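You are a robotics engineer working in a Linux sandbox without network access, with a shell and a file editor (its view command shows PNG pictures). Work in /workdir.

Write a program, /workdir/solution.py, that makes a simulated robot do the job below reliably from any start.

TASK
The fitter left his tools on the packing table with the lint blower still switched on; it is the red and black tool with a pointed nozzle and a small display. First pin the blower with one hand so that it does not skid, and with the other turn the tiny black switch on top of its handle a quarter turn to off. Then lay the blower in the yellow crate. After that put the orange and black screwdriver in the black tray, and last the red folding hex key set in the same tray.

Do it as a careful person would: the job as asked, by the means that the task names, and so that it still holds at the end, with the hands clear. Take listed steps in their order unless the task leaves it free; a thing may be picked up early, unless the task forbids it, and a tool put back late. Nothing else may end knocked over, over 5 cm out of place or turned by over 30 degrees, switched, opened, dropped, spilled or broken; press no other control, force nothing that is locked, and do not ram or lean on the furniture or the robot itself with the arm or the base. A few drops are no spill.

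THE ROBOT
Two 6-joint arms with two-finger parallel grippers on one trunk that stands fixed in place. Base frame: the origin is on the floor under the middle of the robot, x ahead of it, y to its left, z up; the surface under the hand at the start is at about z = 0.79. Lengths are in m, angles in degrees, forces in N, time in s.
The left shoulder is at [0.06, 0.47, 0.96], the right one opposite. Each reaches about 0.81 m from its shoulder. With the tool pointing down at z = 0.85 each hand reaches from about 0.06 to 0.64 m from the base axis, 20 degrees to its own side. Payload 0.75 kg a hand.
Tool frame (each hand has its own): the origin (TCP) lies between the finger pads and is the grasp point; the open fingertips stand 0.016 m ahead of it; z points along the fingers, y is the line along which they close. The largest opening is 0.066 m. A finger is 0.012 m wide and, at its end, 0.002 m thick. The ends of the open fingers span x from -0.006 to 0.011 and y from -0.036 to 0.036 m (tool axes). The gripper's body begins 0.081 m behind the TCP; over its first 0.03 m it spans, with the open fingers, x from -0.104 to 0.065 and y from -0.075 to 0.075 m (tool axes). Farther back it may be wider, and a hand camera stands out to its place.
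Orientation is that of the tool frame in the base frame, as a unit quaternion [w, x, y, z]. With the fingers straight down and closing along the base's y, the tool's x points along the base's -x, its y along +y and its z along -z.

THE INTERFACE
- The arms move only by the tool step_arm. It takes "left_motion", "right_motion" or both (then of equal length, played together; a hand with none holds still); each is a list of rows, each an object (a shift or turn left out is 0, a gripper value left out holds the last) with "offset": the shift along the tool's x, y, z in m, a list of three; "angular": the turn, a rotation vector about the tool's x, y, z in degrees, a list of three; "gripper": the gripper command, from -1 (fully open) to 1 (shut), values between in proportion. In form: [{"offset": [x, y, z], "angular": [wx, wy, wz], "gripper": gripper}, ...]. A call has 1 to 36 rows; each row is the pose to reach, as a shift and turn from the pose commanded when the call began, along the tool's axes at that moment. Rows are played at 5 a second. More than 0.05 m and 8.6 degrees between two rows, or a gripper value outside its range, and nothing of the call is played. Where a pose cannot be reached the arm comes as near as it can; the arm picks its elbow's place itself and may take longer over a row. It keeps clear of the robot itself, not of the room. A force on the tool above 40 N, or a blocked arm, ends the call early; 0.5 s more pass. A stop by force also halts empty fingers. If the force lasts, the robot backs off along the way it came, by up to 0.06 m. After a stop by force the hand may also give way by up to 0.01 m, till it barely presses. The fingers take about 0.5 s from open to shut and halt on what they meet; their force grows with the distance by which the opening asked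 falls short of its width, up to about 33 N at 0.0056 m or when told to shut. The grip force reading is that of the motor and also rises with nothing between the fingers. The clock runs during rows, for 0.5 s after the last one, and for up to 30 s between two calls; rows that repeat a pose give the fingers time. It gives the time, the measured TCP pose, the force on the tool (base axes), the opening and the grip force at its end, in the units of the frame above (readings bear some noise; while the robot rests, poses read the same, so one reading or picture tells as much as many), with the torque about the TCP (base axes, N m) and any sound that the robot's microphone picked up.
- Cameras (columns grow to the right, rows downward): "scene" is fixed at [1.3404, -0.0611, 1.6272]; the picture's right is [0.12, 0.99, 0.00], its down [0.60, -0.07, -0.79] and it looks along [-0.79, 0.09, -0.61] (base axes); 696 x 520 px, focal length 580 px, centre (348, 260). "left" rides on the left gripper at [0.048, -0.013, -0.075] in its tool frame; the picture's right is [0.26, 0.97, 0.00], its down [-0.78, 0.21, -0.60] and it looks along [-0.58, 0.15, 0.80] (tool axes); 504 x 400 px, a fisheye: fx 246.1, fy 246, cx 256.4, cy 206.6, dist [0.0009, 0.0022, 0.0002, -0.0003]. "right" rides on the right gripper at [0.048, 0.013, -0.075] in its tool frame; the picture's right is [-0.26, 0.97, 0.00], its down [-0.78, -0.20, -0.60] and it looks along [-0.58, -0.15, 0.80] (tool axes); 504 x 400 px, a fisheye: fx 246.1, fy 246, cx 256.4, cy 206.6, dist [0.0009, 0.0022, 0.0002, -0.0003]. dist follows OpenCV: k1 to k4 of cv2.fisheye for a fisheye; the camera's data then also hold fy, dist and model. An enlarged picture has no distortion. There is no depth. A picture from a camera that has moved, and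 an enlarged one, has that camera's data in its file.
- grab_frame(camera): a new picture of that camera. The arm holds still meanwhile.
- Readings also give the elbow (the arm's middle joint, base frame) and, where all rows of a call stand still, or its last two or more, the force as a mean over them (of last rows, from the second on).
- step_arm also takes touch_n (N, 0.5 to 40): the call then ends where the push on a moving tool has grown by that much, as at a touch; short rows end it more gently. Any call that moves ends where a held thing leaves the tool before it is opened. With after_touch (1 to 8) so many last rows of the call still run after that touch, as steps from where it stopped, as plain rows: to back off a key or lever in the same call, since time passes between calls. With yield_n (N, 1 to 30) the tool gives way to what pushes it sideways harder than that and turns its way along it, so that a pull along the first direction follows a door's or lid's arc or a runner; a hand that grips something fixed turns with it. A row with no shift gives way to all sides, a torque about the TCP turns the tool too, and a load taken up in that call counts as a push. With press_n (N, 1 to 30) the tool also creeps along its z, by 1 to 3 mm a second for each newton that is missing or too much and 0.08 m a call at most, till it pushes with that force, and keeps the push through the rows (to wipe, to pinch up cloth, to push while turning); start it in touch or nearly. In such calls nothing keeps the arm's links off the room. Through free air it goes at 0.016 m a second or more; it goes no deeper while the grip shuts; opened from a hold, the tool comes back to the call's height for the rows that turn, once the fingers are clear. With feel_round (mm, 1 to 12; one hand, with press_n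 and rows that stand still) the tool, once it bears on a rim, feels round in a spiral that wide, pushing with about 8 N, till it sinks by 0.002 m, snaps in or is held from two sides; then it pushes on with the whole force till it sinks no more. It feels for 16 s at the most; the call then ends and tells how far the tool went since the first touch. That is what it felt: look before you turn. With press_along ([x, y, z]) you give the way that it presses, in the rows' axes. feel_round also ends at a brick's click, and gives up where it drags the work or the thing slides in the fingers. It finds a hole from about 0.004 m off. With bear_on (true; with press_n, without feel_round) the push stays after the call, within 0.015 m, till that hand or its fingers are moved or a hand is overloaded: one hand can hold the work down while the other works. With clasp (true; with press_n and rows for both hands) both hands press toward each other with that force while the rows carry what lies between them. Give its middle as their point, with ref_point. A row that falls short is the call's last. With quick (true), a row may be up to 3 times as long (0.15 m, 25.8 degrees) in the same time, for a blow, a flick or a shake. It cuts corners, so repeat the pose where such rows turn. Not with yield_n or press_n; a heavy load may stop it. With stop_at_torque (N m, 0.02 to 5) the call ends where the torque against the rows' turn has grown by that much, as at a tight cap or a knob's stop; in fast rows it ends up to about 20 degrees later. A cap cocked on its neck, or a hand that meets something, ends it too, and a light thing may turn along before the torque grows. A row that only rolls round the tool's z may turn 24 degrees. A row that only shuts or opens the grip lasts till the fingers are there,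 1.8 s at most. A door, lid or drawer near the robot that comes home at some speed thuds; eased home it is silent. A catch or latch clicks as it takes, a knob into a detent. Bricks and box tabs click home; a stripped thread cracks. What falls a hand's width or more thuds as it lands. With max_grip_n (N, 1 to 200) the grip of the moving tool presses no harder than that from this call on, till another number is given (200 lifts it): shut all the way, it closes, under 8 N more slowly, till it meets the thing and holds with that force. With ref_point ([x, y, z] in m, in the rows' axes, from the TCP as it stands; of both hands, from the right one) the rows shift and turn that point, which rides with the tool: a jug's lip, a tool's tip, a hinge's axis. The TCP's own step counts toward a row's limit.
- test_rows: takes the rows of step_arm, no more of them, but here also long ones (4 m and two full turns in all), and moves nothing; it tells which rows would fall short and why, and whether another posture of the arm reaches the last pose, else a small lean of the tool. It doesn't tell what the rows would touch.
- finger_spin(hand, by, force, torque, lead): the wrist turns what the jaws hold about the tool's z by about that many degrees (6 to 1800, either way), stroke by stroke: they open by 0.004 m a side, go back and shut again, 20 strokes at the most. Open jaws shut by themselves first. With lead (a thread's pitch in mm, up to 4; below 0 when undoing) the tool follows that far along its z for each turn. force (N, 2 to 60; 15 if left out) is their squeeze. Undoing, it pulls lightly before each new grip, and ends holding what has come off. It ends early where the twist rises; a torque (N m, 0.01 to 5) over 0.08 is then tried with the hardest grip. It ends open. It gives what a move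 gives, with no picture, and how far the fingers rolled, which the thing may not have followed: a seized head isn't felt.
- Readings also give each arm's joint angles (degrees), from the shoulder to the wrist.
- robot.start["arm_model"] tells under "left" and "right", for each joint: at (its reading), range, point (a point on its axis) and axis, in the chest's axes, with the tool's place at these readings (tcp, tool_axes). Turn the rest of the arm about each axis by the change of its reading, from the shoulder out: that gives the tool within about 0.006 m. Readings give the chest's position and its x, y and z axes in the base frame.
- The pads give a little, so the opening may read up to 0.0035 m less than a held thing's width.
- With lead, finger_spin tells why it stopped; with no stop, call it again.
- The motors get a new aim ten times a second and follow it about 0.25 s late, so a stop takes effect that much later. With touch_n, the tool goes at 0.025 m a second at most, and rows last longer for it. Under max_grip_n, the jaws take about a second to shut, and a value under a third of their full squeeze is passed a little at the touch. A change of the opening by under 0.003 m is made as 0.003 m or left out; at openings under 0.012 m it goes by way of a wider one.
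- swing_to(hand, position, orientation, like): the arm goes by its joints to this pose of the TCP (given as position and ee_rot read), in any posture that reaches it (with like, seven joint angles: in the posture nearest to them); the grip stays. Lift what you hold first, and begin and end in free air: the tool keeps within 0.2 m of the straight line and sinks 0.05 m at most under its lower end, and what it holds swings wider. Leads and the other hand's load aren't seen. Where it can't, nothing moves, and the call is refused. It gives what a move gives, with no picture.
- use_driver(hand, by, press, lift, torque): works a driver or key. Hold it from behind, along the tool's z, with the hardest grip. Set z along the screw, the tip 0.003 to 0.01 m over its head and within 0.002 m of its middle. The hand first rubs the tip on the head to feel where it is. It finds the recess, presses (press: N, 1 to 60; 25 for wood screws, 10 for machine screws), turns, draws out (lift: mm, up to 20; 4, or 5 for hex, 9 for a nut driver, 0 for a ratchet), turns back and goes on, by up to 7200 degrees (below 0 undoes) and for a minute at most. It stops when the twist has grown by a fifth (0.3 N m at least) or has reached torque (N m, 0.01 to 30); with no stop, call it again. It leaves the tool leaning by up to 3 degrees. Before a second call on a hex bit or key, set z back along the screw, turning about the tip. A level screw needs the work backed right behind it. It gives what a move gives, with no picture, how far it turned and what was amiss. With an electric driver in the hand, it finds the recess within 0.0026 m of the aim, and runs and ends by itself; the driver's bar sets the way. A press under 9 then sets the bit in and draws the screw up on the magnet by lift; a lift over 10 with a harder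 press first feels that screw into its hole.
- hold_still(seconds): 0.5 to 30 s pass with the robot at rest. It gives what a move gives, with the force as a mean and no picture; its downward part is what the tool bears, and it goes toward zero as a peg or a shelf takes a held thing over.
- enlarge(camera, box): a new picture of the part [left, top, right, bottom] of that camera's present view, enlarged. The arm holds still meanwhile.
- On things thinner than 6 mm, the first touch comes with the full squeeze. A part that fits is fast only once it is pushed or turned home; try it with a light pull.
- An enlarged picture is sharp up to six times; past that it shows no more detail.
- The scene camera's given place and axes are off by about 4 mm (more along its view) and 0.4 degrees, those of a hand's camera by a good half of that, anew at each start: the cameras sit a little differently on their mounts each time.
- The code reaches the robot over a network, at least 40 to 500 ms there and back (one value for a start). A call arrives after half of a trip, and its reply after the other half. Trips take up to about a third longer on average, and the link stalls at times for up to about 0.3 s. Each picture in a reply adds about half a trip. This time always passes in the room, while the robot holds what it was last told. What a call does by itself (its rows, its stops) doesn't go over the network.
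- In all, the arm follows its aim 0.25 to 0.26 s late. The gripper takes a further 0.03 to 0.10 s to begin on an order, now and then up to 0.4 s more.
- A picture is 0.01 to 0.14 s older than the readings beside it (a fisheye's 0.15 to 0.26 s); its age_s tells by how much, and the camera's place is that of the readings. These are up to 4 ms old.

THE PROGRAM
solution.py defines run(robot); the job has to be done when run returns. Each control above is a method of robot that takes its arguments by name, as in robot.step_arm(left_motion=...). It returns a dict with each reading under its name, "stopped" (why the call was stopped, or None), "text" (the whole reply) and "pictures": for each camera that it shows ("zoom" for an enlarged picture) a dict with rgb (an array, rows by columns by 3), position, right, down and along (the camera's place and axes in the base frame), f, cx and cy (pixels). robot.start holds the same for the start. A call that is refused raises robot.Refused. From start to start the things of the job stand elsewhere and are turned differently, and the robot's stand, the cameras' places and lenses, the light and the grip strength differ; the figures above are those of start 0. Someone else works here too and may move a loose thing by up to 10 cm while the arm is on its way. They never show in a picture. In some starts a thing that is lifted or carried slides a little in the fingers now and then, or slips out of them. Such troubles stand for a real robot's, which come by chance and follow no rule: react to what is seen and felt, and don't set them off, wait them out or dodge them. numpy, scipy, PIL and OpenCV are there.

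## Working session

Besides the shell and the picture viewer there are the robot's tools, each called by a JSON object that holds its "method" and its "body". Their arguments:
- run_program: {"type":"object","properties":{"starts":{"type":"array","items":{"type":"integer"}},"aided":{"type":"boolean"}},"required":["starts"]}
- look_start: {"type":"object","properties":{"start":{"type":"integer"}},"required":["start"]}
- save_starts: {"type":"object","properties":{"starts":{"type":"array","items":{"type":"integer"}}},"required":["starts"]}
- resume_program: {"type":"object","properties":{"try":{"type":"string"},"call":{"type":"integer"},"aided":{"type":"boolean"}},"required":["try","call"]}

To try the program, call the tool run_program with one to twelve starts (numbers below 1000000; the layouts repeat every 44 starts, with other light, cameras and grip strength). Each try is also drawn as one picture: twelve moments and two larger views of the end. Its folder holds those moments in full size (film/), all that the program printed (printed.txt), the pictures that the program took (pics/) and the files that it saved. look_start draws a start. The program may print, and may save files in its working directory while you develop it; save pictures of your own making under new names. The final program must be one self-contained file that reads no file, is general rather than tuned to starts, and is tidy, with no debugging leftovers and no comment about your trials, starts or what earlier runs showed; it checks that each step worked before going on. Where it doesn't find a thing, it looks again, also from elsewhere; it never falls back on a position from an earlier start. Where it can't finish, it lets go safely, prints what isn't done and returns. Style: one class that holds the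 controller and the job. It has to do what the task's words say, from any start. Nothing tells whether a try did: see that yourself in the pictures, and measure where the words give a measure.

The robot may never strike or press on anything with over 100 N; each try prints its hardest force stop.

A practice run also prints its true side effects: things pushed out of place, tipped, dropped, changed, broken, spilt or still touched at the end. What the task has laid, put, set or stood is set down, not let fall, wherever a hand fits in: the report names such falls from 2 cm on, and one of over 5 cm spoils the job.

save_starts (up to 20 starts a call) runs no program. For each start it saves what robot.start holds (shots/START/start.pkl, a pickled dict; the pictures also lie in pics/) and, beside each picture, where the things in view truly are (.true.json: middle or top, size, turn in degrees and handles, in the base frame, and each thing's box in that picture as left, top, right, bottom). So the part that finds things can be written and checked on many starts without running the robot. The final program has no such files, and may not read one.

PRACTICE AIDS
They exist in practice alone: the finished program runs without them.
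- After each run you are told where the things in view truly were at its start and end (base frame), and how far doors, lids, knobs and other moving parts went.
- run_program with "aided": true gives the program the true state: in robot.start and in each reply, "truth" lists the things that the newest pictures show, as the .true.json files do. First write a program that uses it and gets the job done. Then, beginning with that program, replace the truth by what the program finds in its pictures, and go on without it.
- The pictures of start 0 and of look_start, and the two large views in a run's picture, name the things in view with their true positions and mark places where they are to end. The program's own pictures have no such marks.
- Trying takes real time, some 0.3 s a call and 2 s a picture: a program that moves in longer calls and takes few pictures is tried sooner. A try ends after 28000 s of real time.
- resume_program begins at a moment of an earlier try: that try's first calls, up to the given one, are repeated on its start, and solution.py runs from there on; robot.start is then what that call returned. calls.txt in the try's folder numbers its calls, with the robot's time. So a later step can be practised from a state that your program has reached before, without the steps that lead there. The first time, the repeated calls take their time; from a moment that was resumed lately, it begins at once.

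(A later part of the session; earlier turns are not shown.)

```bash
cd /workdir && sed -n 1,400p src/d_job.py
```

```text
# ---------------------------------------------------------------- the robot and its job

OTHER = {'left': 'right', 'right': 'left'}
REST = {'left': np.array([0.15, 0.24, 1.08, 0, 0, -69]), 'right': np.array([0.15, -0.24, 1.08, 0, 0, 69])}
STOWAGE = {'blower': 'crate', 'screwdriver': 'tray', 'hex key set': 'tray'}
WORK_AREA = (0.15, -0.85), (0.82, 0.85)
LOOKOUTS = grid((0.32, 0.6), (-0.6, -0.3, 0, 0.3, 0.6))
TABLE_TOP = solid(block(-500, 1500, -1500, 1500, 0, 1000 * TABLE))
TRUNK = [solid(block(-200, 178, -700, 700, 600, 842)),
         *(solid(block(-95, 95, -65, 65, -200, 60), shoulder) for shoulder in SHOULDER.values())]
LEANS = (18, -18, 34, -34, 50, -50)
ROW_TIME, HOVER, OVER_THE_RIM = 0.2, 0.038, 0.13
UNEVEN_FINGERS = 0.019
AWKWARD, MISSED = 16, 1e3


class Setback(Exception):
    """A step did not work, but may be tried again."""


def crowding(gap, least, ample):
    """The cost of a gap: nothing if ample, growing as it narrows, and prohibitive under the least."""
    return 10 * ramp(gap, ample, least) ** 2 + MISSED * (gap < least)


def backed_off(poses, rise):
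    """The poses drawn back along the fingers until they are higher by the rise."""
    way = pointing(poses)
    return shifted(poses, way * rise / np.minimum(way[..., 2:], -0.6))


def moved(before, after, distance, angle):
    return length(before[:2] - after[:2]) > distance or abs(wrap(before[2] - after[2])) > angle


def nearest_hand(place):
    return min(OTHER, key=lambda hand: length(place[:2] - SHOULDER[hand][:2]))


def lookout(hand, place, roll):
    """A pose well above the table from which a hand points at a place."""
    heading, distance = bearing(hand, place), length(place[:2] - SHOULDER[hand][:2])
    radius = np.clip(distance, 0.27, 0.48)
    pose = np.r_[SHOULDER[hand][:2] + radius * spin(heading)[:2, 0], TABLE + 0.2, 0, 0, heading + roll]
    return pose + leaning(np.degrees(np.arctan2(distance - radius, 0.2)), heading)


class Job:
    def __init__(self, robot):
        self.robot = robot
        self.now = robot.start
        self.aim = {hand: self.pose(hand) for hand in OTHER}
        self.extra_lag = {hand: np.zeros((2, 6)) for hand in OTHER}
        self.adrift = {hand: False for hand in OTHER}
        self.reach = EASY_REACH
        self.load = {hand: None for hand in OTHER}
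        self.shapes = dict(SHAPES)
        self.places = {}
        self.doubts = set(SHAPES)
        self.switched_off = False
        self.stowed = set()
        self.regrips, self.surprises = Counter(), Counter()
        self.failed_grips = {name: [] for name in STOWAGE}

    # ------------------------------------------------------------ moving

    def call(self, control, **arguments):
        reply = getattr(self.robot, control)(**arguments)
        if 'left_position' in reply:
            self.now = reply
        return reply

    def pose(self, hand):
        w, x, y, z = self.now[hand + '_ee_rot']
        return as_pose(hand, self.now[hand + '_position'], Rotation.from_quat([x, y, z, w]).as_matrix())

    def opening(self, hand):
        return self.now[hand + '_width']

    def stretch(self, limit):
        """How far an arm may stretch. A heavy thing's limit is widened too once nothing else has served."""
        return min(self.reach, limit + max(self.reach - EASY_REACH, 0))

    def reached(self, hand, poses, limit=FULL_REACH):
        load = self.load[hand]
        return within_reach(hand, poses, self.stretch(load.shape.reach + 0.008 if load else limit))[0]

    def play(self, hand, aims, opening=None, **options):
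        """Commands a series of poses, one to a row. Tells whether the arm went through them unhindered."""
        grip = {} if opening is None else {'gripper': float(np.clip(1 - 2 * opening / WIDEST, -1, 1))}
        self.check_load(hand)
        for first in range(0, len(aims), 36):
            part, axes = np.array(aims[first:first + 36]), attitude(self.aim[hand])
            offsets = (part[:, :3] - self.aim[hand][:3]) @ axes
            turns = Rotation.from_matrix(axes.T @ attitude(part)).as_rotvec(degrees=True)
            rows = [{'offset': a.tolist(), 'angular': b.tolist(), **grip} for a, b in zip(offsets, turns)]
            reply = self.call('step_arm', **{hand + '_motion': rows}, **options)
            hindered = reply['stopped'] or 'out of reach' in reply['text']
            self.aim[hand] = self.pose(hand) if hindered else part[-1]
            self.adrift[hand] |= bool(hindered or 'press_n' in options)
            self.check_load(hand)
            if hindered:
                return False
        return True

    def move(self, hand, *stops, speed=0.2, opening=None, free=True):
        """Goes through the stops on straight lines, commanding each joint ahead by the lag that friction gives it."""
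        stops = np.vstack([self.pose(hand), unwound(hand, np.array(stops))])
        steps = np.diff(stops, axis=0)
        rows = np.maximum(length(steps[:, :3]) / (speed * ROW_TIME), length(steps[:, 3:]) / min(7, 100 * speed))
        marks = np.r_[0, np.cumsum(rows + 1e-6)]
        pace = np.r_[0.5, np.ones(int(marks[-1])), 0.5, 0.2]
        times = np.r_[0, np.cumsum(pace)] * marks[-1] / pace.sum()
        path = np.stack([np.interp(times, marks, column) for column in stops.T], 1)
        path[1:] = self.reached(hand, path[1:])
        wanted = joints(hand, path)
        commands, anchor, way = [joints(hand, self.aim[hand])], wanted[0], np.zeros(6)
        lag, extra = commands[0] - wanted[0], self.load[hand].extra_lag if self.load[hand] else self.extra_lag[hand]
        for pose, before, angles in zip(path[1:], wanted, wanted[1:]):
            turning = np.abs(angles - anchor) > 0.04
            way, anchor = np.where(turning, np.sign(angles - anchor), way), np.where(turning, angles, anchor)
            backward, forward = joint_lag(pose, hand) + extra
            old, lag = lag, np.where(way > 0, forward, np.where(way < 0, backward, lag))
            if len(commands) == 1 and np.abs(lag - old).max() > 0.8:
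                commands.append(before + lag)
            commands.append(angles + lag)
        aims = [self.aim[hand]]
        for before, angles in zip(commands, commands[1:]):
            position, axes = tool_at(hand, angles)
            swing = Rotation.from_matrix(axes.T @ attitude(aims[-1])).magnitude()
            count = int(max(length(position - aims[-1][:3]) / 0.046, np.degrees(swing) / 8)) + 1
            aims += [as_pose(hand, *tool_at(hand, q)) for q in np.linspace(before, angles, count + 1)[1:]]
        done = self.play(hand, aims[1:] + aims[-1:], opening)
        if done and free:
            miss = wanted[-1] - joints(hand, self.pose(hand))
            extra[:] = np.clip(extra + 0.7 * np.array([way < 0, way > 0]) * miss, -1.5, 1.5)
        return done

    def ease(self, hand):
        """Deals with a stop. A stretched arm's friction reads as a great force while shoulder and elbow turn
        against each other, so it is lifted by the one, then bent by the other, and stays more bent afterwards."""
        angles = joints(hand, self.pose(hand))
        bend = max(BENT_ELBOW - angles[2], 4)
        if self.reach == SHORT_REACH and angles[2] > BENT_ELBOW - 6 or angles[2] > BENT_ELBOW + 6:
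            raise Setback(f'the {hand} hand was held up')
        self.reach = SHORT_REACH
        braced = angles + np.array([0, -2, -2, 0, 0, 0])
        lifted = braced + (bend / 2 + 4) * np.array([0, -1, 0, 0, 1, 0])
        bent = lifted + np.array([0, 2, bend + 2, 0, -bend, 0])
        series = np.vstack([np.linspace(braced, lifted, 9), np.linspace(lifted, bent, 9)])
        if not self.play(hand, [as_pose(hand, *tool_at(hand, q)) for q in series]):
            raise Setback(f'the {hand} hand was held up')

    def go(self, hand, goal, **options):
        """A straight move through free air."""
        while not self.move(hand, goal, **options):
            self.ease(hand)

    def rise(self, hand, height, **options):
        self.go(hand, shifted(self.pose(hand), height * UP), **options)

    def settle(self, hand, goal, tolerance, speed, opening=None):
        """Moves until the hand reads within the tolerance of a goal close to a thing."""
        for _ in range(4):
            if not self.move(hand, goal, speed=speed, opening=opening):
                self.ease(hand)
                break
            miss = length((goal[:3] - self.pose(hand)[:3]) * [1, 1, 0.6])
            if not tolerance < miss < 0.01:
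                break
        if length((goal[:3] - self.pose(hand)[:3]) * [1, 1, 0.6]) > tolerance + 0.003:
            raise Setback(f'the {hand} hand did not get down to its place')

    def set_fingers(self, hand, opening):
        self.play(hand, [self.aim[hand]] * 2, opening)

    def swing(self, hand, pose):
        """Goes to a pose in free air by an absolute command, after which the commanded pose is known for sure."""
        pose = self.reached(hand, pose)
        x, y, z, w = Rotation.from_matrix(attitude(pose)).as_quat().tolist()
        try:
            reply = self.call('swing_to', hand=hand, position=pose[:3].tolist(), orientation=[w, x, y, z])
            self.aim[hand], self.adrift[hand] = (self.pose(hand), True) if reply['stopped'] else (pose, False)
        except self.robot.Refused:
            self.move(hand, pose)

    def things(self, *without):
        return [box for name, place in self.places.items() if name not in without
                for box in bulk_of(self.shapes[name], place)]

    def obstacles(self, name, other_pose):
        """The known things but one, and the rest of the robot with the other hand at a pose."""
        return self.things(name) + TRUNK + bulk_of_hand(other_pose, WIDEST)

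    def arch(self, hand, goal, opening):
        """The lowest arch to a pose that keeps the hand and its load clear of everything."""
        load = self.load[hand]
        sagged = in_hand(load.shape.points, load.hold) @ spin([-load.sag, load.sag], 1) if load else []
        points = np.vstack([PALM_POINTS, finger_points(opening), *sagged])
        start, goal = self.pose(hand), unwound(hand, goal)
        path = np.linspace(start, goal, 4 + int(length((goal - start) * [30, 30, 0, 0.05, 0.05, 0.05])))
        lifts = np.arange(0, 0.2, 0.015)
        cloud = carried(points, self.reached(hand, path[:, None] + np.outer(lifts, np.eye(6)[2])))
        gaps = np.minimum(clearance(cloud, self.obstacles(load and load.name, self.pose(OTHER[hand]))),
                          cloud[..., 2].min(-1) - TABLE - 0.008)
        heights = path[:, 2] + lifts[np.argmax(np.minimum(gaps, 0.028) - 0.01 * lifts, 1)]
        raised = np.where(heights > path[:, 2], heights, 0)
        heights = np.max([heights, np.r_[raised[1:], 0], np.r_[0, raised[:-1]]], 0)
        path[:, 2] = np.minimum(np.maximum.accumulate(heights), np.maximum.accumulate(heights[::-1])[::-1])
        return *path, goal

    def travel(self, hand, goal, speed=0.2, opening=None):
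        widest = max(self.opening(hand), opening or 0)
        while not self.move(hand, *self.arch(hand, goal, widest), speed=speed, opening=opening):
            self.ease(hand)
        if length(self.pose(hand)[:3] - goal[:3]) > 0.03:
            raise Setback(f'the {hand} hand did not arrive')

    def withdraw(self, hand):
        """Lifts an empty hand straight up, clear of the things on the table."""
        if self.pose(hand)[2] < TABLE + 0.12:
            if self.opening(hand) > EMPTY and self.now[hand + '_finger_force'] > 5:
                self.set_fingers(hand, self.opening(hand) + 0.012)
            self.rise(hand, TABLE + 0.17 - self.pose(hand)[2], speed=0.1, free=not self.adrift[hand])
        if self.adrift[hand]:
            self.swing(hand, self.pose(hand))

    def park(self, hand):
        if length(self.pose(hand)[:3] - REST[hand][:3]) > 0.05:
            self.withdraw(hand)
            self.travel(hand, REST[hand], speed=0.23, opening=WIDEST)

    # ------------------------------------------------------------ looking

    def view(self, camera, around=None):
        """A new picture, or an enlarged one round some points, with the hands' own parts marked as unseen."""
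        if around is None:
            picture = self.call('grab_frame', camera=camera)['pictures'][camera]
        else:
            whole, points = around
            pixels, size = project(whole, points), np.array(whole.maps.shape[1::-1])
            half = np.minimum(size / 2, np.maximum((pixels.max(0) - pixels.min(0)) / size, 1 / 6).max() * size / 2)
            middle = np.clip((pixels.max(0) + pixels.min(0)) / 2, half, size - half)
            box = [int(round(value)) for value in np.r_[middle - half, middle + half]]
            picture = self.call('enlarge', camera=camera, box=box)['pictures']['zoom']
        view = make_view(picture, self.pose(camera)[:3] if camera in OTHER else None)
        for hand in OTHER:
            for corners in fingers(self.opening(hand) + 0.002) + ([] if hand == camera else PALM):
                hide(view, carried(wires(corners), self.pose(hand)), 5)
        return view

    def holder_at(self, place):
        """The bin that a place lies in or over, if any."""
        for holder in BINS:
            if holder in self.places:
                offset = (place[:2] - self.places[holder][:2]) @ spin(self.places[holder][2])[:2, :2]
                if (np.abs(offset) < SHAPES[holder].inside + 0.01).all():
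                    return holder
        return None

    def bins_near(self, points, distance):
        return [holder for holder in BINS if holder in self.places
                and clearance(points, bulk_of(SHAPES[holder], self.places[holder])) < distance]

    def looks(self, shape, place):
        """A shape as it shows against the table or the bin at a place."""
        holder = None if hasattr(shape, 'inside') else self.holder_at(place)
        return against(shape, SHAPES[holder].parts[0][0] if holder else PALE)

    def odd_ways(self, name, guess, radius):
        """The shapes, heights and pitches of a tool that has fallen on its side or onto a rim."""
        shape, half = SHAPES[name], extent(SHAPES[name])[0]
        ways = [(side, (0, 0)) for side in SIDES[name]]
        for holder in self.bins_near(origin(guess)[None], radius):
            ways += [(shape, (half * np.sin(np.radians(abs(pitch))), pitch)) for pitch in LEANS]
            ways += [(shape, (SHAPES[holder].height, 0))]
        return ways

    def recognise(self, view, name, guess, radius, thorough=False):
        """Finds a thing in a view, at its guessed place or else within a radius of it."""
        def judged(shape, place, least_match, least_visible, bonus):
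            found = fit(view, self.looks(shape, place), place)
            found.shape, found.score = shape, found.match + 0.2 * found.visible + bonus
            borne = not propped(found.place) or self.bins_near(posed(shape.points, found.place), 0.025)
            return [found] if borne and found.match > least_match and found.visible > least_visible else []

        def searched(shape, rest, least_match, bonus):
            places = search(view, self.looks(shape, guess), guess[:2] - radius, guess[:2] + radius, rest)
            return [found for place in places for found in judged(shape, place, least_match, 0.25, bonus)]

        fits = judged(self.shapes[name], guess, 0.55, 0.15, 0.03)
        if not any(found.match > 0.85 for found in fits):
            fits += searched(SHAPES[name], (0, 0), 0.64, 0)
        if thorough and name in SIDES and not any(found.match > 0.73 for found in fits):
            for shape, rest in self.odd_ways(name, guess, radius):
                fits += searched(shape, rest, 0.72, -0.08)
        return max(fits, key=lambda found: found.score, default=None)

    def note(self, name, found):
        self.shapes[name], self.places[name] = found.shape, found.place

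    def survey(self, names):
        """Looks for things anywhere on the table with the scene camera, and gives the names of those it finds."""
        whole, seen = self.view('scene'), []
        for name in names:
            shape = SHAPES[name]
            places = search(whole, against(shape, PALE), *WORK_AREA)
            fits = sorted((fit(whole, self.looks(shape, place), place) for place in places),
                          key=lambda f: -f.match - 0.2 * f.visible)
            for found in fits[:3]:
                if name not in BINS:
                    close = self.view('scene', (whole, posed(1.5 * shape.points, found.place)))
                    rivals = [f.place for f in fits if length(f.place[:2] - found.place[:2]) < 0.12]
                    found = max((fit(close, self.looks(shape, at), at) for at in rivals), key=lambda f: f.match)
                if found.match > 0.5 and found.visible > 0.3:
                    self.shapes[name], self.places[name] = shape, found.place * [1, 1, 1, 0, 0]
                    seen.append(name)
                    break
        return seen

    def watch(self, hand, name, twice=False):
        """Looks at a thing with a hand's camera until it is seen lying still, and notes it and its neighbours."""
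        before, load, unseen = None if twice else self.places[name], self.load[hand], 0
        for _ in range(12):
            view = self.view(hand)
            for _, points, _ in load.shape.parts if load else ():
                hide(view, carried(in_hand(points, load.hold), self.pose(hand)), 8)
            found = self.recognise(view, name, self.places[name], 0.13, thorough=name in self.doubts)
            if found is not None:
                self.note(name, found)
                if before is not None and not moved(before, found.place, *((0.0015, 1.5) if twice else (0.03, 8))):
                    self.doubts.discard(name)
                    self.note_neighbours(view, name, load and load.name)
                    return found
                before, twice = found.place, True
                self.call('hold_still', seconds=0.5)
            elif unseen < 2:
                unseen += 1
                self.rise(hand, 0.04, speed=0.1)
            else:
                break
        self.doubts.add(name)
        raise Setback(f'the {hand} hand does not see the {name} lying still')

    def note_neighbours(self, view, name, held):
        for other, place in self.places.items():
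            if other not in (name, held) and length(place[:2] - self.places[name][:2]) < 0.1 + extent(SHAPES[other])[0]:
                in_sight = fit(view, self.looks(self.shapes[other], place), place).visible > 0.2
                found = self.recognise(view, other, place, 0.1) if in_sight else None
                if found is not None and found.match > 0.75 and found.visible > 0.5:
                    self.note(other, found)

    def look_at(self, hand, name, place, roll=0):
        """Tells whether a hand, from well above, sees a thing near a place."""
        self.park(OTHER[hand])
        self.travel(hand, lookout(hand, place, roll), opening=WIDEST)
        found = self.recognise(self.view(hand), name, place, 0.18, thorough=True)
        if found is not None:
            self.note(name, found)
            self.watch(hand, name)
        return found is not None

    def locate(self, name, hand=None):
        """Makes sure of a thing's place: looks where it was last, then with the scene camera, then everywhere."""
        if name not in self.doubts:
            return
        if name in self.places:
            hand = hand or nearest_hand(self.places[name])
            if any(self.look_at(hand, name, self.places[name], roll) for roll in (0, 70)):
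                return
        for hand in OTHER:
            self.park(hand)
        if self.survey([name]) and self.look_at(nearest_hand(self.places[name]), name, self.places[name], -70):
            return
        for x, y in sorted(LOOKOUTS, key=lambda point: point[1]):
            if self.look_at(nearest_hand(np.array([x, y])), name, np.array([x, y, 0, 0, 0])):
                return
        raise Setback(f'the {name} is nowhere to be seen')

    def read_switch(self, hand, blower):
        """The switch's mark, as a hand sees it on the blower that it has just found, or None if it is unclear."""
        around = self.view(hand), posed(block(-95, -70, -12, 12, 50, 60), blower.place)
        mark = find_mark(self.view(hand, around), blower.place, blower.tilt)
        return mark if mark.contrast > 0.25 and ON - 20 <= mark.angle <= OFF + 20 else None

    def review_hold(self, hand):
        """Looks at how a thing really sits in the fingers, for it may have slid or sagged."""
        load, view, pose = self.load[hand], self.view(hand), self.pose(hand)
        self.check_load(hand)
        shape = against(self.looks(load.shape, pose), PALE)
        changes = grid((0, -0.015, 0.015), [0], (0, 0.008), [0], (0, -10, 10, -20, 20), [0])
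        found = max((fit_held(view, shape, pose, load.hold + change) for change in changes), key=lambda f: f.match)
        found = fit_held(view, shape, pose, found.hold)
        load.hold, load.sag = (found.hold, 10) if found.match > 0.7 else (load.hold, 25)

    # ------------------------------------------------------------ planning

    def strain(self, hand, poses, opening, obstacles, touched=(), rise=None, bias=0, limit=FULL_REACH):
        """The cost of working at each of the poses and of coming down to it, and the poses as the arm reaches them."""
        poses, lean = within_reach(hand, poses, self.stretch(limit))
```

```bash
cd /workdir && sed -n 401,800p src/d_job.py; cat dev/tail.py; cat dev/sum.py
```

```text
        above = backed_off(poses, 0.09) if rise is None else shifted(poses, rise * UP)
        above, lean_above = within_reach(hand, above, self.reach)
        cost = bias + (lean / 5) ** 2 + MISSED * ((lean > 26) | np.isinf(lean_above))
        for stage in (poses, above):
            angles = joints(hand, stage)
            twist = np.maximum(np.abs(angles[:, 5]), np.abs(wrap(stage[:, 5] - bearing(hand, stage))))
            cost = cost + MISSED * ((np.abs(angles[:, 3]) > 80) | (angles[:, 4] < 15) | (angles[:, 4] > 120))
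            cost = cost + 2 * ramp(twist, 100, 165) + MISSED * (twist > 165)
            cost = cost + 2 * ramp(arm_joints(hand, stage)[1], 0.53, FULL_REACH) ** 2
        best = np.argsort(cost)[:min(400, (cost < MISSED).sum())]
        gaps = np.zeros(len(poses))
        if len(best):
            gaps[best] = np.min([np.minimum(
                clearance(carried(PALM_POINTS, stage), obstacles + list(touched) + [TABLE_TOP]) - 0.005,
                clearance(carried(finger_points(opening), stage), obstacles))
                for stage in (poses[best], (2 * poses[best] + above[best]) / 3)], 0)
        return cost + crowding(gaps, 0.002, 0.025), poses

    def plan_transfer(self, hand, name, spots, spot_costs, end=None):
        """The cheapest way for a hand to grip a thing, or an end of it, and leave it on one of the spots. Each grip
        that has failed counts against its like, and keeps the arm more bent."""
        shape, place, failed = end or self.shapes[name], self.places[name], self.failed_grips[name]
        along, flip, pitch, askew = grid(shape.slack, (0, 180), np.arange(-30, 61, 7.5), (0, -12, 12, -24, 24)).T
        grips = leaning(pitch, flip + askew) + np.outer(flip + askew, np.eye(6)[5])
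        grips[:, 0], grips[:, 2] = shape.grip[0] + along, shape.grip[1]
        bias = (pitch / 20) ** 2 + (along / 0.015) ** 2 + sum(4 * (length(grips - grip) < 10) for grip in failed)
        limit = shape.reach - 0.015 * len(failed)
        best, obstacles = SimpleNamespace(cost=MISSED), self.obstacles(name, REST[OTHER[hand]])
        for opening in sorted({min(shape.width + play, WIDEST) for play in (0.013, 0.024)}, reverse=True):
            play, risk, tried = opening - shape.width, 8 * (opening < min(shape.width + 0.02, WIDEST)), set()
            costs, poses = self.strain(hand, pose_on(place, grips), opening, obstacles, bulk_of(shape, place),
                                       bias=bias + risk + (askew * 0.0024 / play) ** 2, limit=limit)
            costs += MISSED * (opening * np.abs(attitude(poses)[:, 2, 1]) > UNEVEN_FINGERS)
            for k in np.argsort(costs):
                if costs[k] >= best.cost or len(tried) > 14:
                    break
                if (flip[k], pitch[k]) not in tried:
                    tried.add((flip[k], pitch[k]))
                    cost, spot = self.plan_release(hand, name, shape, hold_on(place, poses[k]), spots, spot_costs)
                    if costs[k] + cost < best.cost:
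                        best = SimpleNamespace(cost=costs[k] + cost, hand=hand, shape=shape, grip=grips[k],
                                               opening=opening, limit=limit, spot=spot)
        return best

    def plan_release(self, hand, name, shape, hold, spots, spot_costs):
        """The cost of the best spot for a thing that is held in a given way, and that spot."""
        if not len(spots):
            return MISSED, None
        obstacles = self.obstacles(name, REST[OTHER[hand]])
        costs = self.strain(hand, pose_on(spots, hold), shape.width + LEEWAY, obstacles, rise=0.09, bias=spot_costs,
                            limit=shape.reach)[0]
        return costs.min(), spots[costs.argmin()]

    def spots_in(self, name, holder):
        """Places on the floor of a bin for a thing, leaving room for what is still to come, and their costs."""
        shape, inside = self.shapes[name], SHAPES[holder].inside
        x, y, yaw = grid(np.linspace(-0.6, 0.6, 13) * inside[0], np.linspace(-0.6, 0.6, 13) * inside[1],
                         np.arange(0, 360, 15)).T
        local = np.c_[x, y, yaw, np.tile([FLOOR, 0], (len(x), 1))]
        gaps = (inside - np.abs(posed(np.vstack(shape.bulk), local)[..., :2])).min((1, 2))
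        local, gaps = local[gaps > 0.008], gaps[gaps > 0.008]
        place = self.places[holder]
        spots = np.c_[place[:2] + local[:, :2] @ spin(place[2])[:2, :2].T, local[:, 2:] + place[2:]]
        gaps = np.minimum(gaps, clearance(posed(shape.points, spots), self.things(name, holder)) + 0.004)
        costs = crowding(gaps, 0.008, 0.25 * inside[0])
        for other in set(STOWAGE) - self.stowed - {name}:
            if STOWAGE[other] == holder:
                berths = grid((-0.45, 0.45), (-0.2, 0.2), [0], [FLOOR], [0]) * np.r_[inside, 1, 1, 1]
                room = np.max([clearance(posed(shape.points, local), bulk_of(SHAPES[other], at)) for at in berths], 0)
                costs += 20 * ramp(room, 0.025, -0.015) ** 2
        return spots[costs < MISSED], costs[costs < MISSED]

    def spots_near(self, name):
        """Free places on the table where a thing can be worked on from straight above, and their costs."""
        shape, place, hand = self.shapes[name], self.places[name], nearest_hand(self.places[STOWAGE[name]])
        height = 0 if propped(place) else place[3]
        spots = grid(np.arange(0.3, 0.52, 0.02), np.arange(-0.4, 0.3, 0.02), np.arange(0, 360, 15), [height], [0])
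        key = posed(np.array([[SWITCH_X if name == 'blower' else shape.grip[0], 0, 0]]), spots)[:, 0]
        radius = length(key[:, :2] - SHOULDER[hand][:2])
        ends = posed(np.vstack(shape.bulk), spots)[..., 0]
        usable = (radius < 0.56) & (radius > 0.3) & (ends.min(1) > 0.25) & (ends.max(1) < 0.56)
        if name == 'blower':
            usable &= (np.abs(wrap(spots[:, 2] + 90)) < 50) & (length(spots[:, :2] - SHOULDER['right'][:2]) < 0.68)
        spots, radius = spots[usable], radius[usable]
        costs = (crowding(clearance(posed(shape.points, spots), self.things(name)), 0.02, 0.06)
                 + 4 * ramp(radius, 0.49, 0.56) + 10 * length(spots[:, :2] - place[:2])
                 + np.abs(wrap(spots[:, 2] - place[2])) / 60)
        return spots[costs < MISSED], costs[costs < MISSED]

    def plan_slides(self, spots, costs):
        """Ways to take the blower by an end and slide it to one of the spots, for when it is too far to be lifted."""
        place, points, obstacles = self.places['blower'], SHAPES['blower'].points, self.things('blower')
        steps = spots - place
        steps[:, 2] = wrap(steps[:, 2])
        near = np.argsort(costs + np.abs(steps[:, 2]) / 10)[:200]
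        gaps = np.min([clearance(posed(points, place + part * steps[near]), obstacles) for part in (0.3, 0.5, 0.7)], 0)
        costs = costs[near] + np.abs(steps[near, 2]) / 10 + crowding(gaps, 0.008, 0.03) + 4
        return [self.plan_transfer(hand, 'blower', spots[near], costs, end) for hand in OTHER for end in BLOWER_ENDS]

    def plan_switch(self):
        """How the left hand takes the switch and where the right one pins the blower, both in the blower's frame."""
        place = self.places['blower']
        blower, obstacles = bulk_of(SHAPES['blower'], place), self.things('blower') + TRUNK
        lean, towards, roll = grid((30, 40, 50, 60), np.arange(90, 271, 15), np.arange(0, 360, 22.5)).T
        pins = leaning(lean, towards) + np.outer(towards + roll, np.eye(6)[5])
        pins[:, :3] = PIN_POINT - FINGERTIP * pointing(pins)
        best = SimpleNamespace(cost=MISSED)
        for yaw in (ON, ON + 180):
            sweep = np.array([[SWITCH_X, 0, SWITCH_GRIP, 0, 0, yaw + by] for by in np.linspace(-5, 105, 8)])
            costs, poses = self.strain('left', pose_on(place, sweep), 0.03, obstacles, blower)
            costs += (length(poses[:, 3:5]) / 4) ** 2
            twist = unwound('left', poses)[:, 5]
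            if twist[-1] > twist[0] and costs.max() < best.cost:
                swept = [box for pose in poses for box in bulk_of_hand(pose, 0.03)]
                pin_costs, _ = self.strain('right', pose_on(place, pins), 0, obstacles + swept, blower)
                pin_costs += ((lean - 30) / 20) ** 2 + ((towards - 180) / 60) ** 2
                if costs.max() + pin_costs.min() < best.cost:
                    best = SimpleNamespace(cost=costs.max() + pin_costs.min(), pin=pins[pin_costs.argmin()],
                                           grip=np.array([SWITCH_X, 0, SWITCH_GRIP, 0, 0, yaw]))
        return best

    def arrange(self, name, planner):
        """A plan for working on a thing, which is first brought to a better place if it lies awkwardly."""
        plan = planner()
        if plan.cost > AWKWARD:
            spots = self.spots_near(name)
            moves = [self.plan_transfer(hand, name, *spots) for hand in OTHER]
            if self.shapes[name] is SHAPES['blower'] and min(move.cost for move in moves) > AWKWARD:
                moves += self.plan_slides(*spots)
            move = min(moves, key=lambda move: move.cost)
            if move.cost < min(MISSED, 2 * plan.cost):
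                if move.shape is self.shapes[name]:
                    self.pick(name, move)
                    self.put_aside(move.hand)
                else:
                    self.grasp(name, move)
                    self.set_down(move.hand, move.spot, 0.005)
                plan = planner()
        if plan.cost >= MISSED:
            self.reach = FULL_REACH
            self.doubts.add(name)
            raise Setback(f'there is no way to get at the {name}')
        return plan

    # ------------------------------------------------------------ handling

    def expect(self, name, planned, leeway):
        """Calls for a new plan if a thing is not where it was planned for. Each time, more is put down to the eyes."""
        leeway += 0.012 * self.surprises[name]
        if moved(planned, self.places[name], leeway, 500 * leeway):
            self.surprises[name] += 1
            raise Setback(f'the {name} is somewhere else now')

    def approach(self, hand, name, relative, opening, leeway=0.03, limit=FULL_REACH):
        """Brings a hand just over a pose on a thing, guided by its camera. Gives that pose and the thing as seen."""
        planned = self.places[name]
        goal = self.reached(hand, pose_on(planned, relative), limit)
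        self.travel(hand, backed_off(goal, HOVER + 0.06), opening=opening)
        for attempt in range(5):
            found = self.watch(hand, name, twice=attempt > 0)
            self.expect(name, planned, leeway)
            before, goal = goal, pose_on(found.place, relative)
            goal[3:5] += np.clip(found.tilt, -5, 5)
            goal = self.reached(hand, goal, limit)
            if attempt > 0 and length(goal[:2] - before[:2]) < 0.006:
                return goal, found
            self.go(hand, backed_off(goal, HOVER), speed=0.1)
        raise Setback(f'the {hand} hand does not come to rest over the {name}')

    def grasp(self, name, plan):
        hand, width = plan.hand, plan.shape.width
        self.park(OTHER[hand])
        goal, found = self.approach(hand, name, plan.grip, plan.opening, limit=plan.limit)
        tips = carried(finger_points(plan.opening), goal)[:, 2].min() - TABLE - min(found.place[3], 0.01)
        goal[2] += max(0.004 - tips, 0)
        self.doubts.add(name)
        self.failed_grips[name].append(plan.grip)
        if plan.opening - width < 0.02:
            self.settle(hand, backed_off(goal, HOVER - 0.004), 0.0015, speed=0.05)
        self.settle(hand, goal, 0.003, speed=0.05)
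        pose = self.pose(hand)
        self.set_fingers(hand, 0)
        hold = hold_on(found.place, pose, squared=self.opening(hand) < width + 0.001)
        if not -0.007 < self.opening(hand) - width < 0.007 + 0.0003 * abs(wrap(plan.grip[5], 180)):
            self.set_fingers(hand, plan.opening)
            raise Setback(f'the fingers did not close on the {name} as they should')
        self.load[hand] = SimpleNamespace(name=name, shape=plan.shape, hold=hold, sag=10,
                                          extra_lag=self.extra_lag[hand].copy())

    def pick(self, name, plan):
        self.grasp(name, plan)
        pose = self.pose(plan.hand)
        if not self.move(plan.hand, shifted(pose, 0.045 * UP), speed=0.06):
            self.let_go(plan.hand, pose[2])
            raise Setback(f'the {plan.hand} arm did not lift the {name}')
        self.failed_grips[name].clear()
        self.review_hold(plan.hand)

    def check_load(self, hand):
        """Notices when a held thing has slipped out, and takes it to lie beneath the hand."""
        load = self.load[hand]
        if load and self.opening(hand) < EMPTY:
            self.load[hand], self.places[load.name] = None, place_under(self.pose(hand), load.hold)
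            raise Setback(f'the {load.name} slipped out of the {hand} hand')

    def carry(self, hand, spots, costs, height):
        """Takes the held thing to a height over the best of the spots, and gives that spot."""
        load = self.load[hand]
        here = place_under(self.pose(hand), load.hold)
        detours = 4 * ramp(length(spots[:, :2] - here[:2]) + np.abs(wrap(spots[:, 2] - here[2])) / 600, 0.02, 0.08)
        cost, spot = self.plan_release(hand, load.name, load.shape, load.hold, spots, costs + detours)
        if cost >= MISSED:
            self.reach = FULL_REACH
            raise Setback(f'the {hand} hand reaches no free spot for the {load.name}')
        self.travel(hand, shifted(pose_on(spot, load.hold), height * UP), speed=0.13)
        return spot

    def set_down(self, hand, spot, height=0.022):
        """Lowers the held thing onto a spot from a height, lets go, and looks how it has come to lie."""
        name, goal = self.load[hand].name, pose_on(spot, self.load[hand].hold)
        self.go(hand, shifted(goal, height * UP), speed=0.07)
        self.move(hand, shifted(goal, -0.004 * UP), speed=0.03, free=False)
        if self.pose(hand)[2] > goal[2] + 0.018:
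            raise Setback(f'the {name} did not come down')
        self.load[hand], self.places[name], self.failed_grips[name] = None, spot, []
        self.set_fingers(hand, self.opening(hand) + LEEWAY)
        self.rise(hand, 0.11, speed=0.08)
        self.set_fingers(hand, WIDEST)
        return self.watch(hand, name)

    def put_aside(self, hand):
        spots = self.spots_near(self.load[hand].name)
        self.carry(hand, *spots, 0.045)
        self.review_hold(hand)
        self.set_down(hand, self.carry(hand, *spots, 0.035))

    def let_go(self, hand, height):
        """Lowers the hand where it is, to a height or until its load rests on something, and opens the fingers."""
        pose = self.pose(hand)
        self.move(hand, np.r_[pose[:2], height, pose[3:]], speed=0.025, free=False)
        self.load[hand] = None
        self.set_fingers(hand, self.opening(hand) + LEEWAY)

    def pin(self, relative):
        """Presses the shut fingers of the right hand on the blower's body, where they stay. Gives its place."""
        goal, found = self.approach('right', 'blower', relative, WIDEST)
        self.set_fingers('right', 0)
        self.settle('right', shifted(goal, 0.012 * UP), 0.003, speed=0.06)
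        self.move('right', shifted(goal, 0.002 * UP), speed=0.03, free=False)
        down = (-UP @ attitude(self.aim['right'])).tolist()
        self.play('right', [self.aim['right']] * 10, press_n=10, press_along=down, bear_on=True)
        self.check_pin(found.place)
        return found.place

    def check_pin(self, place):
        found = self.recognise(self.view('right'), 'blower', place, 0.1)
        place = place if found is None else found.place
        tip = carried(FINGERTIP * UP[None], self.pose('right'))[0] - origin(place)
        if (np.abs(tip @ spin(place[2]) - PIN_POINT) > [0.03, 0.022, 0.016]).any():
            self.doubts.add('blower')
            raise Setback('the blower is not pinned')

    def turn_switch(self, goal, angle):
        """Takes the switch with the left hand and turns it by an angle, then gently on against its stop."""
        self.settle('left', goal, 0.002, speed=0.04, opening=0.026)
        self.set_fingers('left', 0)
        if not EMPTY < self.opening('left') < 0.018:
            raise Setback('the fingers did not close on the switch')
        clicked = False
        for angles, options in ((np.linspace(0, angle, 19), {}), (np.arange(16.0), {'stop_at_torque': 0.15})):
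            position, axes = self.aim['left'][:3], attitude(self.aim['left'])
            self.play('left', [as_pose('left', position, axes @ spin(-by)) for by in angles[1:]], **options)
            clicked = clicked or 'click' in self.now['text']
        self.set_fingers('left', 0.026)
        self.rise('left', 0.035, speed=0.06, free=False)
        self.set_fingers('left', WIDEST)
        return clicked

    # ------------------------------------------------------------ the job

    def switch_off(self):
        self.locate('crate')
        self.locate('blower', 'right')
        plan = self.arrange('blower', self.plan_switch)
        self.park('left')
        pinned = self.pin(plan.pin)
        goal, blower = self.approach('left', 'blower', plan.grip, WIDEST, leeway=0.06)
        mark = self.read_switch('left', blower)
        if mark is None or mark.angle < OFF - 8:
            self.check_pin(pinned)
            turned = mark.angle - ON if mark and mark.angle > ON + 12 else 0
            offset = spin(blower.place[2])[:2, :2] @ mark.offset / 2 if mark else np.zeros(2)
            clicked = self.turn_switch(goal + np.r_[offset, 0, 0, 0, turned], OFF - ON - turned)
            mark = self.read_switch('left', self.watch('left', 'blower'))
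            if not (mark.angle > OFF - 8 if mark else clicked):
                raise Setback('the switch did not go to off')
        self.switched_off = True

    def lies_in(self, name, holder):
        return self.holder_at(self.places[name]) == holder and not propped(self.places[name])

    def check_room(self, hand, name, holder):
        """Has whatever lies in a bin laid anew if a thing and the fingers no longer fit beside it."""
        shape, others = SHAPES[name], {other for other in self.stowed if STOWAGE[other] == holder}
        if others:
            spots = self.spots_in(name, holder)
            holds = grid(shape.grip[:1], [0], shape.grip[1:], [0], (0, -15, -30), [0])
            if all(self.plan_release(hand, name, shape, hold, *spots)[0] >= MISSED for hold in holds):
                self.stowed -= others
                raise Setback(f'there is no room for the {name} in the {holder}')

    def stow(self, name, holder):
        self.locate(holder)
        hand = nearest_hand(self.places[holder])
        self.check_room(hand, name, holder)
        self.locate(name, hand)
        self.regrips[name] += self.lies_in(name, holder)
        if self.regrips[name] > 3 and self.lies_in(name, holder):
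            print(f'The {name} lies in the {holder} where it cannot be taken again, and is left there.')
            self.stowed.add(name)
            return
        plan = self.arrange(name, lambda: self.plan_transfer(hand, name, *self.spots_in(name, holder)))
        self.pick(name, plan)
        spot = self.carry(hand, *self.spots_in(name, holder), OVER_THE_RIM)
        for _ in range(3):
            self.review_hold(hand)
            self.watch(hand, holder)
            before, spot = spot, self.carry(hand, *self.spots_in(name, holder), OVER_THE_RIM)
            if not moved(before, spot, 0.04, 20):
                break
        found = self.set_down(hand, spot)
        mark = self.read_switch(hand, found) if found.shape is SHAPES['blower'] else None
        self.watch(hand, holder)
        if not self.lies_in(name, holder) or abs(found.place[3] - spot[3]) > 0.018:
            raise Setback(f'the {name} does not lie on the floor of the {holder}')
        if mark and mark.angle < OFF - 45:
            self.switched_off = False
            raise Setback('the switch is on again')
        self.stowed.add(name)

    def undone(self):
        """The steps that are still to do, in their order."""
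        steps = [] if self.switched_off else [('switch off the blower', self.switch_off)]
        return steps + [(f'put the {name} in the {holder}', partial(self.stow, name, holder))
                        for name, holder in STOWAGE.items() if name not in self.stowed]

    def recover(self):
        """Empties the hands and lifts them clear. The left one gives way first when both are at the blower."""
        for hand in OTHER:
            if self.load[hand]:
                self.put_aside(hand)
        both = all(length(self.pose(hand)[:3] - REST[hand][:3]) > 0.05 for hand in OTHER)
        for hand in OTHER:
            (self.park if both else self.withdraw)(hand)

    def finish(self):
        for hand in OTHER:
            try:
                if self.load[hand]:
                    self.let_go(hand, TABLE + self.load[hand].hold[2])
                self.park(hand)
            except (Setback, self.robot.Refused) as setback:
                print(f'While clearing away: {setback}.')
        steps = [text for text, _ in self.undone()]
        print(f'Not done: {", ".join(steps)}.' if steps else 'Done.')

    def run(self):
        for hand in OTHER:
            self.swing(hand, REST[hand])
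        self.survey(SHAPES)
        setbacks = Counter()
        while self.undone() and max(setbacks.values(), default=0) < 6 and sum(setbacks.values()) < 24:
            try:
                self.recover()
                self.undone()[0][1]()
                self.reach = EASY_REACH
            except (Setback, self.robot.Refused) as setback:
                print(f'Trying again: {setback}.')
                setbacks[str(setback)] += 1
        self.finish()


def run(robot):
    Job(robot).run()


# ==== DEV TAIL
import pickle as _pk, traceback as _tb, sys as _sys
_LOG, _TXT, _T, _N = [], [], {}, [0]
_NAMES={'blower':'lint blower','screwdriver':'cross screwdriver','hex key set':'hex key set','crate':'steamed yarn crate','tray':'condensate tray'}
def _f(a,k=1,n=0): return '['+' '.join('%.*f'%(n,x*k) for x in a)+']'
def _p(p): return _f(p[:3],1000)+_f(p[3:])
def _say(*a): _TXT.append(' '.join(str(x) for x in a))
_call=Job.call
def _c(self,control,**kw):
    o=_call(self,control,**kw); _N[0]+=1
    for t in o.get('truth',[]):
        if 'top' in t or t['name'] not in ('steamed yarn crate','condensate tray'): _T[t['name']]=t
    st=[]; fr=_sys._getframe(1)
    while fr:
        if 'self' in fr.f_locals and fr.f_code.co_name[0]!='_' and isinstance(fr.f_locals['self'],Job): st.append(fr.f_code.co_name)
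        fr=fr.f_back
    where='/'.join(x for x in st[::-1][1:] if x not in('play','view'))
    _LOG.append(dict(n=_N[0],control=control,kw=kw,where=where,now={k:v for k,v in self.now.items() if k not in('pictures','arm_model')},truth=dict(_T),places={k:np.array(v) for k,v in self.places.items()},
        load={h:(l.name,np.array(l.hold)) for h,l in self.load.items() if l},pictures={c:{k:v for k,v in p.items() if k!='rgb'} for c,p in o.get('pictures',{}).items()}))
    extra=[l for l in o['text'].split('\n') if l and not l.startswith(('stopped','left_','right_','clock','chest','left joints','right joints'))]
    if control in('step_arm','swing_to'):
        h='left' if 'left_motion' in kw or kw.get('hand')=='left' else 'right'
        _say(_N[0],'t%.1f'%o['clock'],where,h[0].upper(),len(kw.get(h+'_motion',[])),_p(self.pose(h)),'F'+_f(o[h+'_force']),'Tz%.2f'%o[h+'_wrist_torque'][2],'w%.1f/%.0f'%(o[h+'_width']*1000,o[h+'_finger_force']),'STOP '+o['stopped'].split('): ')[-1][:45] if o['stopped'] else '',*extra)
    elif control not in('grab_frame','enlarge','hold_still'): _say(_N[0],control,where,*extra)
    return o
Job.call=_c
_move=Job.move
def _m(self,hand,*stops,**kw):
    n=len(_TXT); r=_move(self,hand,*stops,**kw)
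    if len(_TXT)>n: _TXT[-1]+=' err'+_f(self.pose(hand)[:3]-stops[-1][:3],1000,1)
    return r
Job.move=_m
def _wrap(name,fmt):
    if not hasattr(Job,name): return
    old=getattr(Job,name)
    def new(self,*a,**kw):
        r=old(self,*a,**kw)
        try: _say('  ',name,fmt(self,r,*a,**kw))
        except Exception as e: _say('  ',name,'fmt',repr(e))
        return r
    setattr(Job,name,new)
def _err(name,place):
    t=_T.get(_NAMES[name])
    if not t: return ''
    c=t.get('centre') or t['top']; return 'err'+_f([(place[0]-c[0])*1000,(place[1]-c[1])*1000,wrap(place[2]-t['yaw'],SHAPES[name].period)],1,1)
def _pl(p): return _f(np.array(p[:4])*[1000,1000,1,1000],1,1)+('p%.0f'%p[4] if abs(p[4])>1 else '')
_wrap('recognise',lambda s,r,v,name,*a,**k:'#%d %s '%(_N[0],name)+('None' if r is None else '%s tilt%s m%.2f v%.2f %s'%(_pl(r.place)+('' if r.shape is SHAPES[name] else 'SIDE'),_f(r.tilt,1,1),r.match,r.visible,_err(name,r.place))))
_wrap('survey',lambda s,r,names,*a,**k:str(r)+' '.join(n+_pl(s.places[n])+_err(n,s.places[n]) for n in names if n in s.places))
_wrap('plan_transfer',lambda s,r,h,n,*a,**k:'%s %s %.1f %s'%(h,n,r.cost,_p(r.grip) if r.cost<MISSED else ''))
_wrap('plan_switch',lambda s,r:'%.1f %s'%(r.cost,_p(r.pin)+_p(r.grip) if r.cost<MISSED else ''))
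_wrap('read_switch',lambda s,r,*a,**k:'#%d %s truth %s'%(_N[0],r and 'c%.2f a%d %s'%(r.contrast,r.angle,_f(r.offset,1000,1)),_T.get('lint blower switch',{}).get('now')))
_wrap('review_hold',lambda s,r,h:'#%d sag%d hold%s truetilt %s'%(_N[0],s.load[h].sag,_p(s.load[h].hold),_T.get(_NAMES[s.load[h].name],{}).get('tilt')))
_wrap('plan_release',lambda s,r,*a,**k:None) if 0 else 0
_wrap('ease',lambda s,r,h:'%.3f'%s.reach)
_init=Setback.__init__
def _si(self,*a): _say('!!',*a); _init(self,*a)
Setback.__init__=_si
_run=run
def run(robot):
    try: _run(robot); print('t%.0f'%_LOG[-1]['now']['clock'])
    except Exception:
        _say(_tb.format_exc()); print(_tb.format_exc()[-600:])
    finally:
        open('log.txt','w').write('\n'.join(_TXT)+'\n'); _pk.dump(_LOG,open('log.pkl','wb'))
# one line per run: end state checks from the truth log
from lib import *; import re
for d in sorted(glob.glob('/workdir/runs/%s*'%sys.argv[1]),key=lambda d:int(d.split('start')[1])):
    L=pickle.load(open(d+'/log.pkl','rb')); t=open(d+'/log.txt').read(); o=d.split('_')[-1][5:]
    first={}; 
    for e in L:
        for k,v in e['truth'].items(): first.setdefault(k,v)
    T=L[-1]['truth']
    if T:
        for k in T:
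            if k in first and k not in [NAMES[n] for n in STOWAGE]+['lint blower switch']:
                m=length(tplace(T[k])[:2]-tplace(first[k])[:2])
                if m>.004: o+=' MOVED %s %.0f'%(k[-5:],m*1000)
        # blower's skid while switching
        E=[e for e in L if 'turn_switch' in e['where']]; a=[e for e in L if e['n']==E[0]['n']-1][0]; b=[e for e in L if e['n']>E[-1]['n'] and e['pictures']][0]
        s=tplace(b['truth']['lint blower'])-tplace(a['truth']['lint blower']); o+=' skid %.0f/%.0f sw%.0f'%(1000*length(s[:2]),wrap(s[2]),T['lint blower switch']['now'])
    o+=' w'+','.join(re.findall(r'turn_switch L 18 .* w(\S+)/',t))
    o+=' pin'+','.join(re.findall(r'check_pin (\S.*)',t)[-1:])
    o+=' mk'+','.join(re.findall(r'read_switch #\d+ (?:c\S+ a)?(\w+)',t))
    M=[float(x) for x in re.findall(r'recognise .* m(\d\.\d+)',t)]; o+=' m%.2f'%min(M)+' none%d'%len(re.findall('recognise .*None',t))
    o+=' hold%.2f'%min(float(x) for x in re.findall(r'review_hold \S+ m(\S+)',t))
    o+=' stops%d'%len(re.findall('STOP the force',t))+' mv%d'%len(re.findall(r'arrange/pick/rise',t))
    print(o)
```

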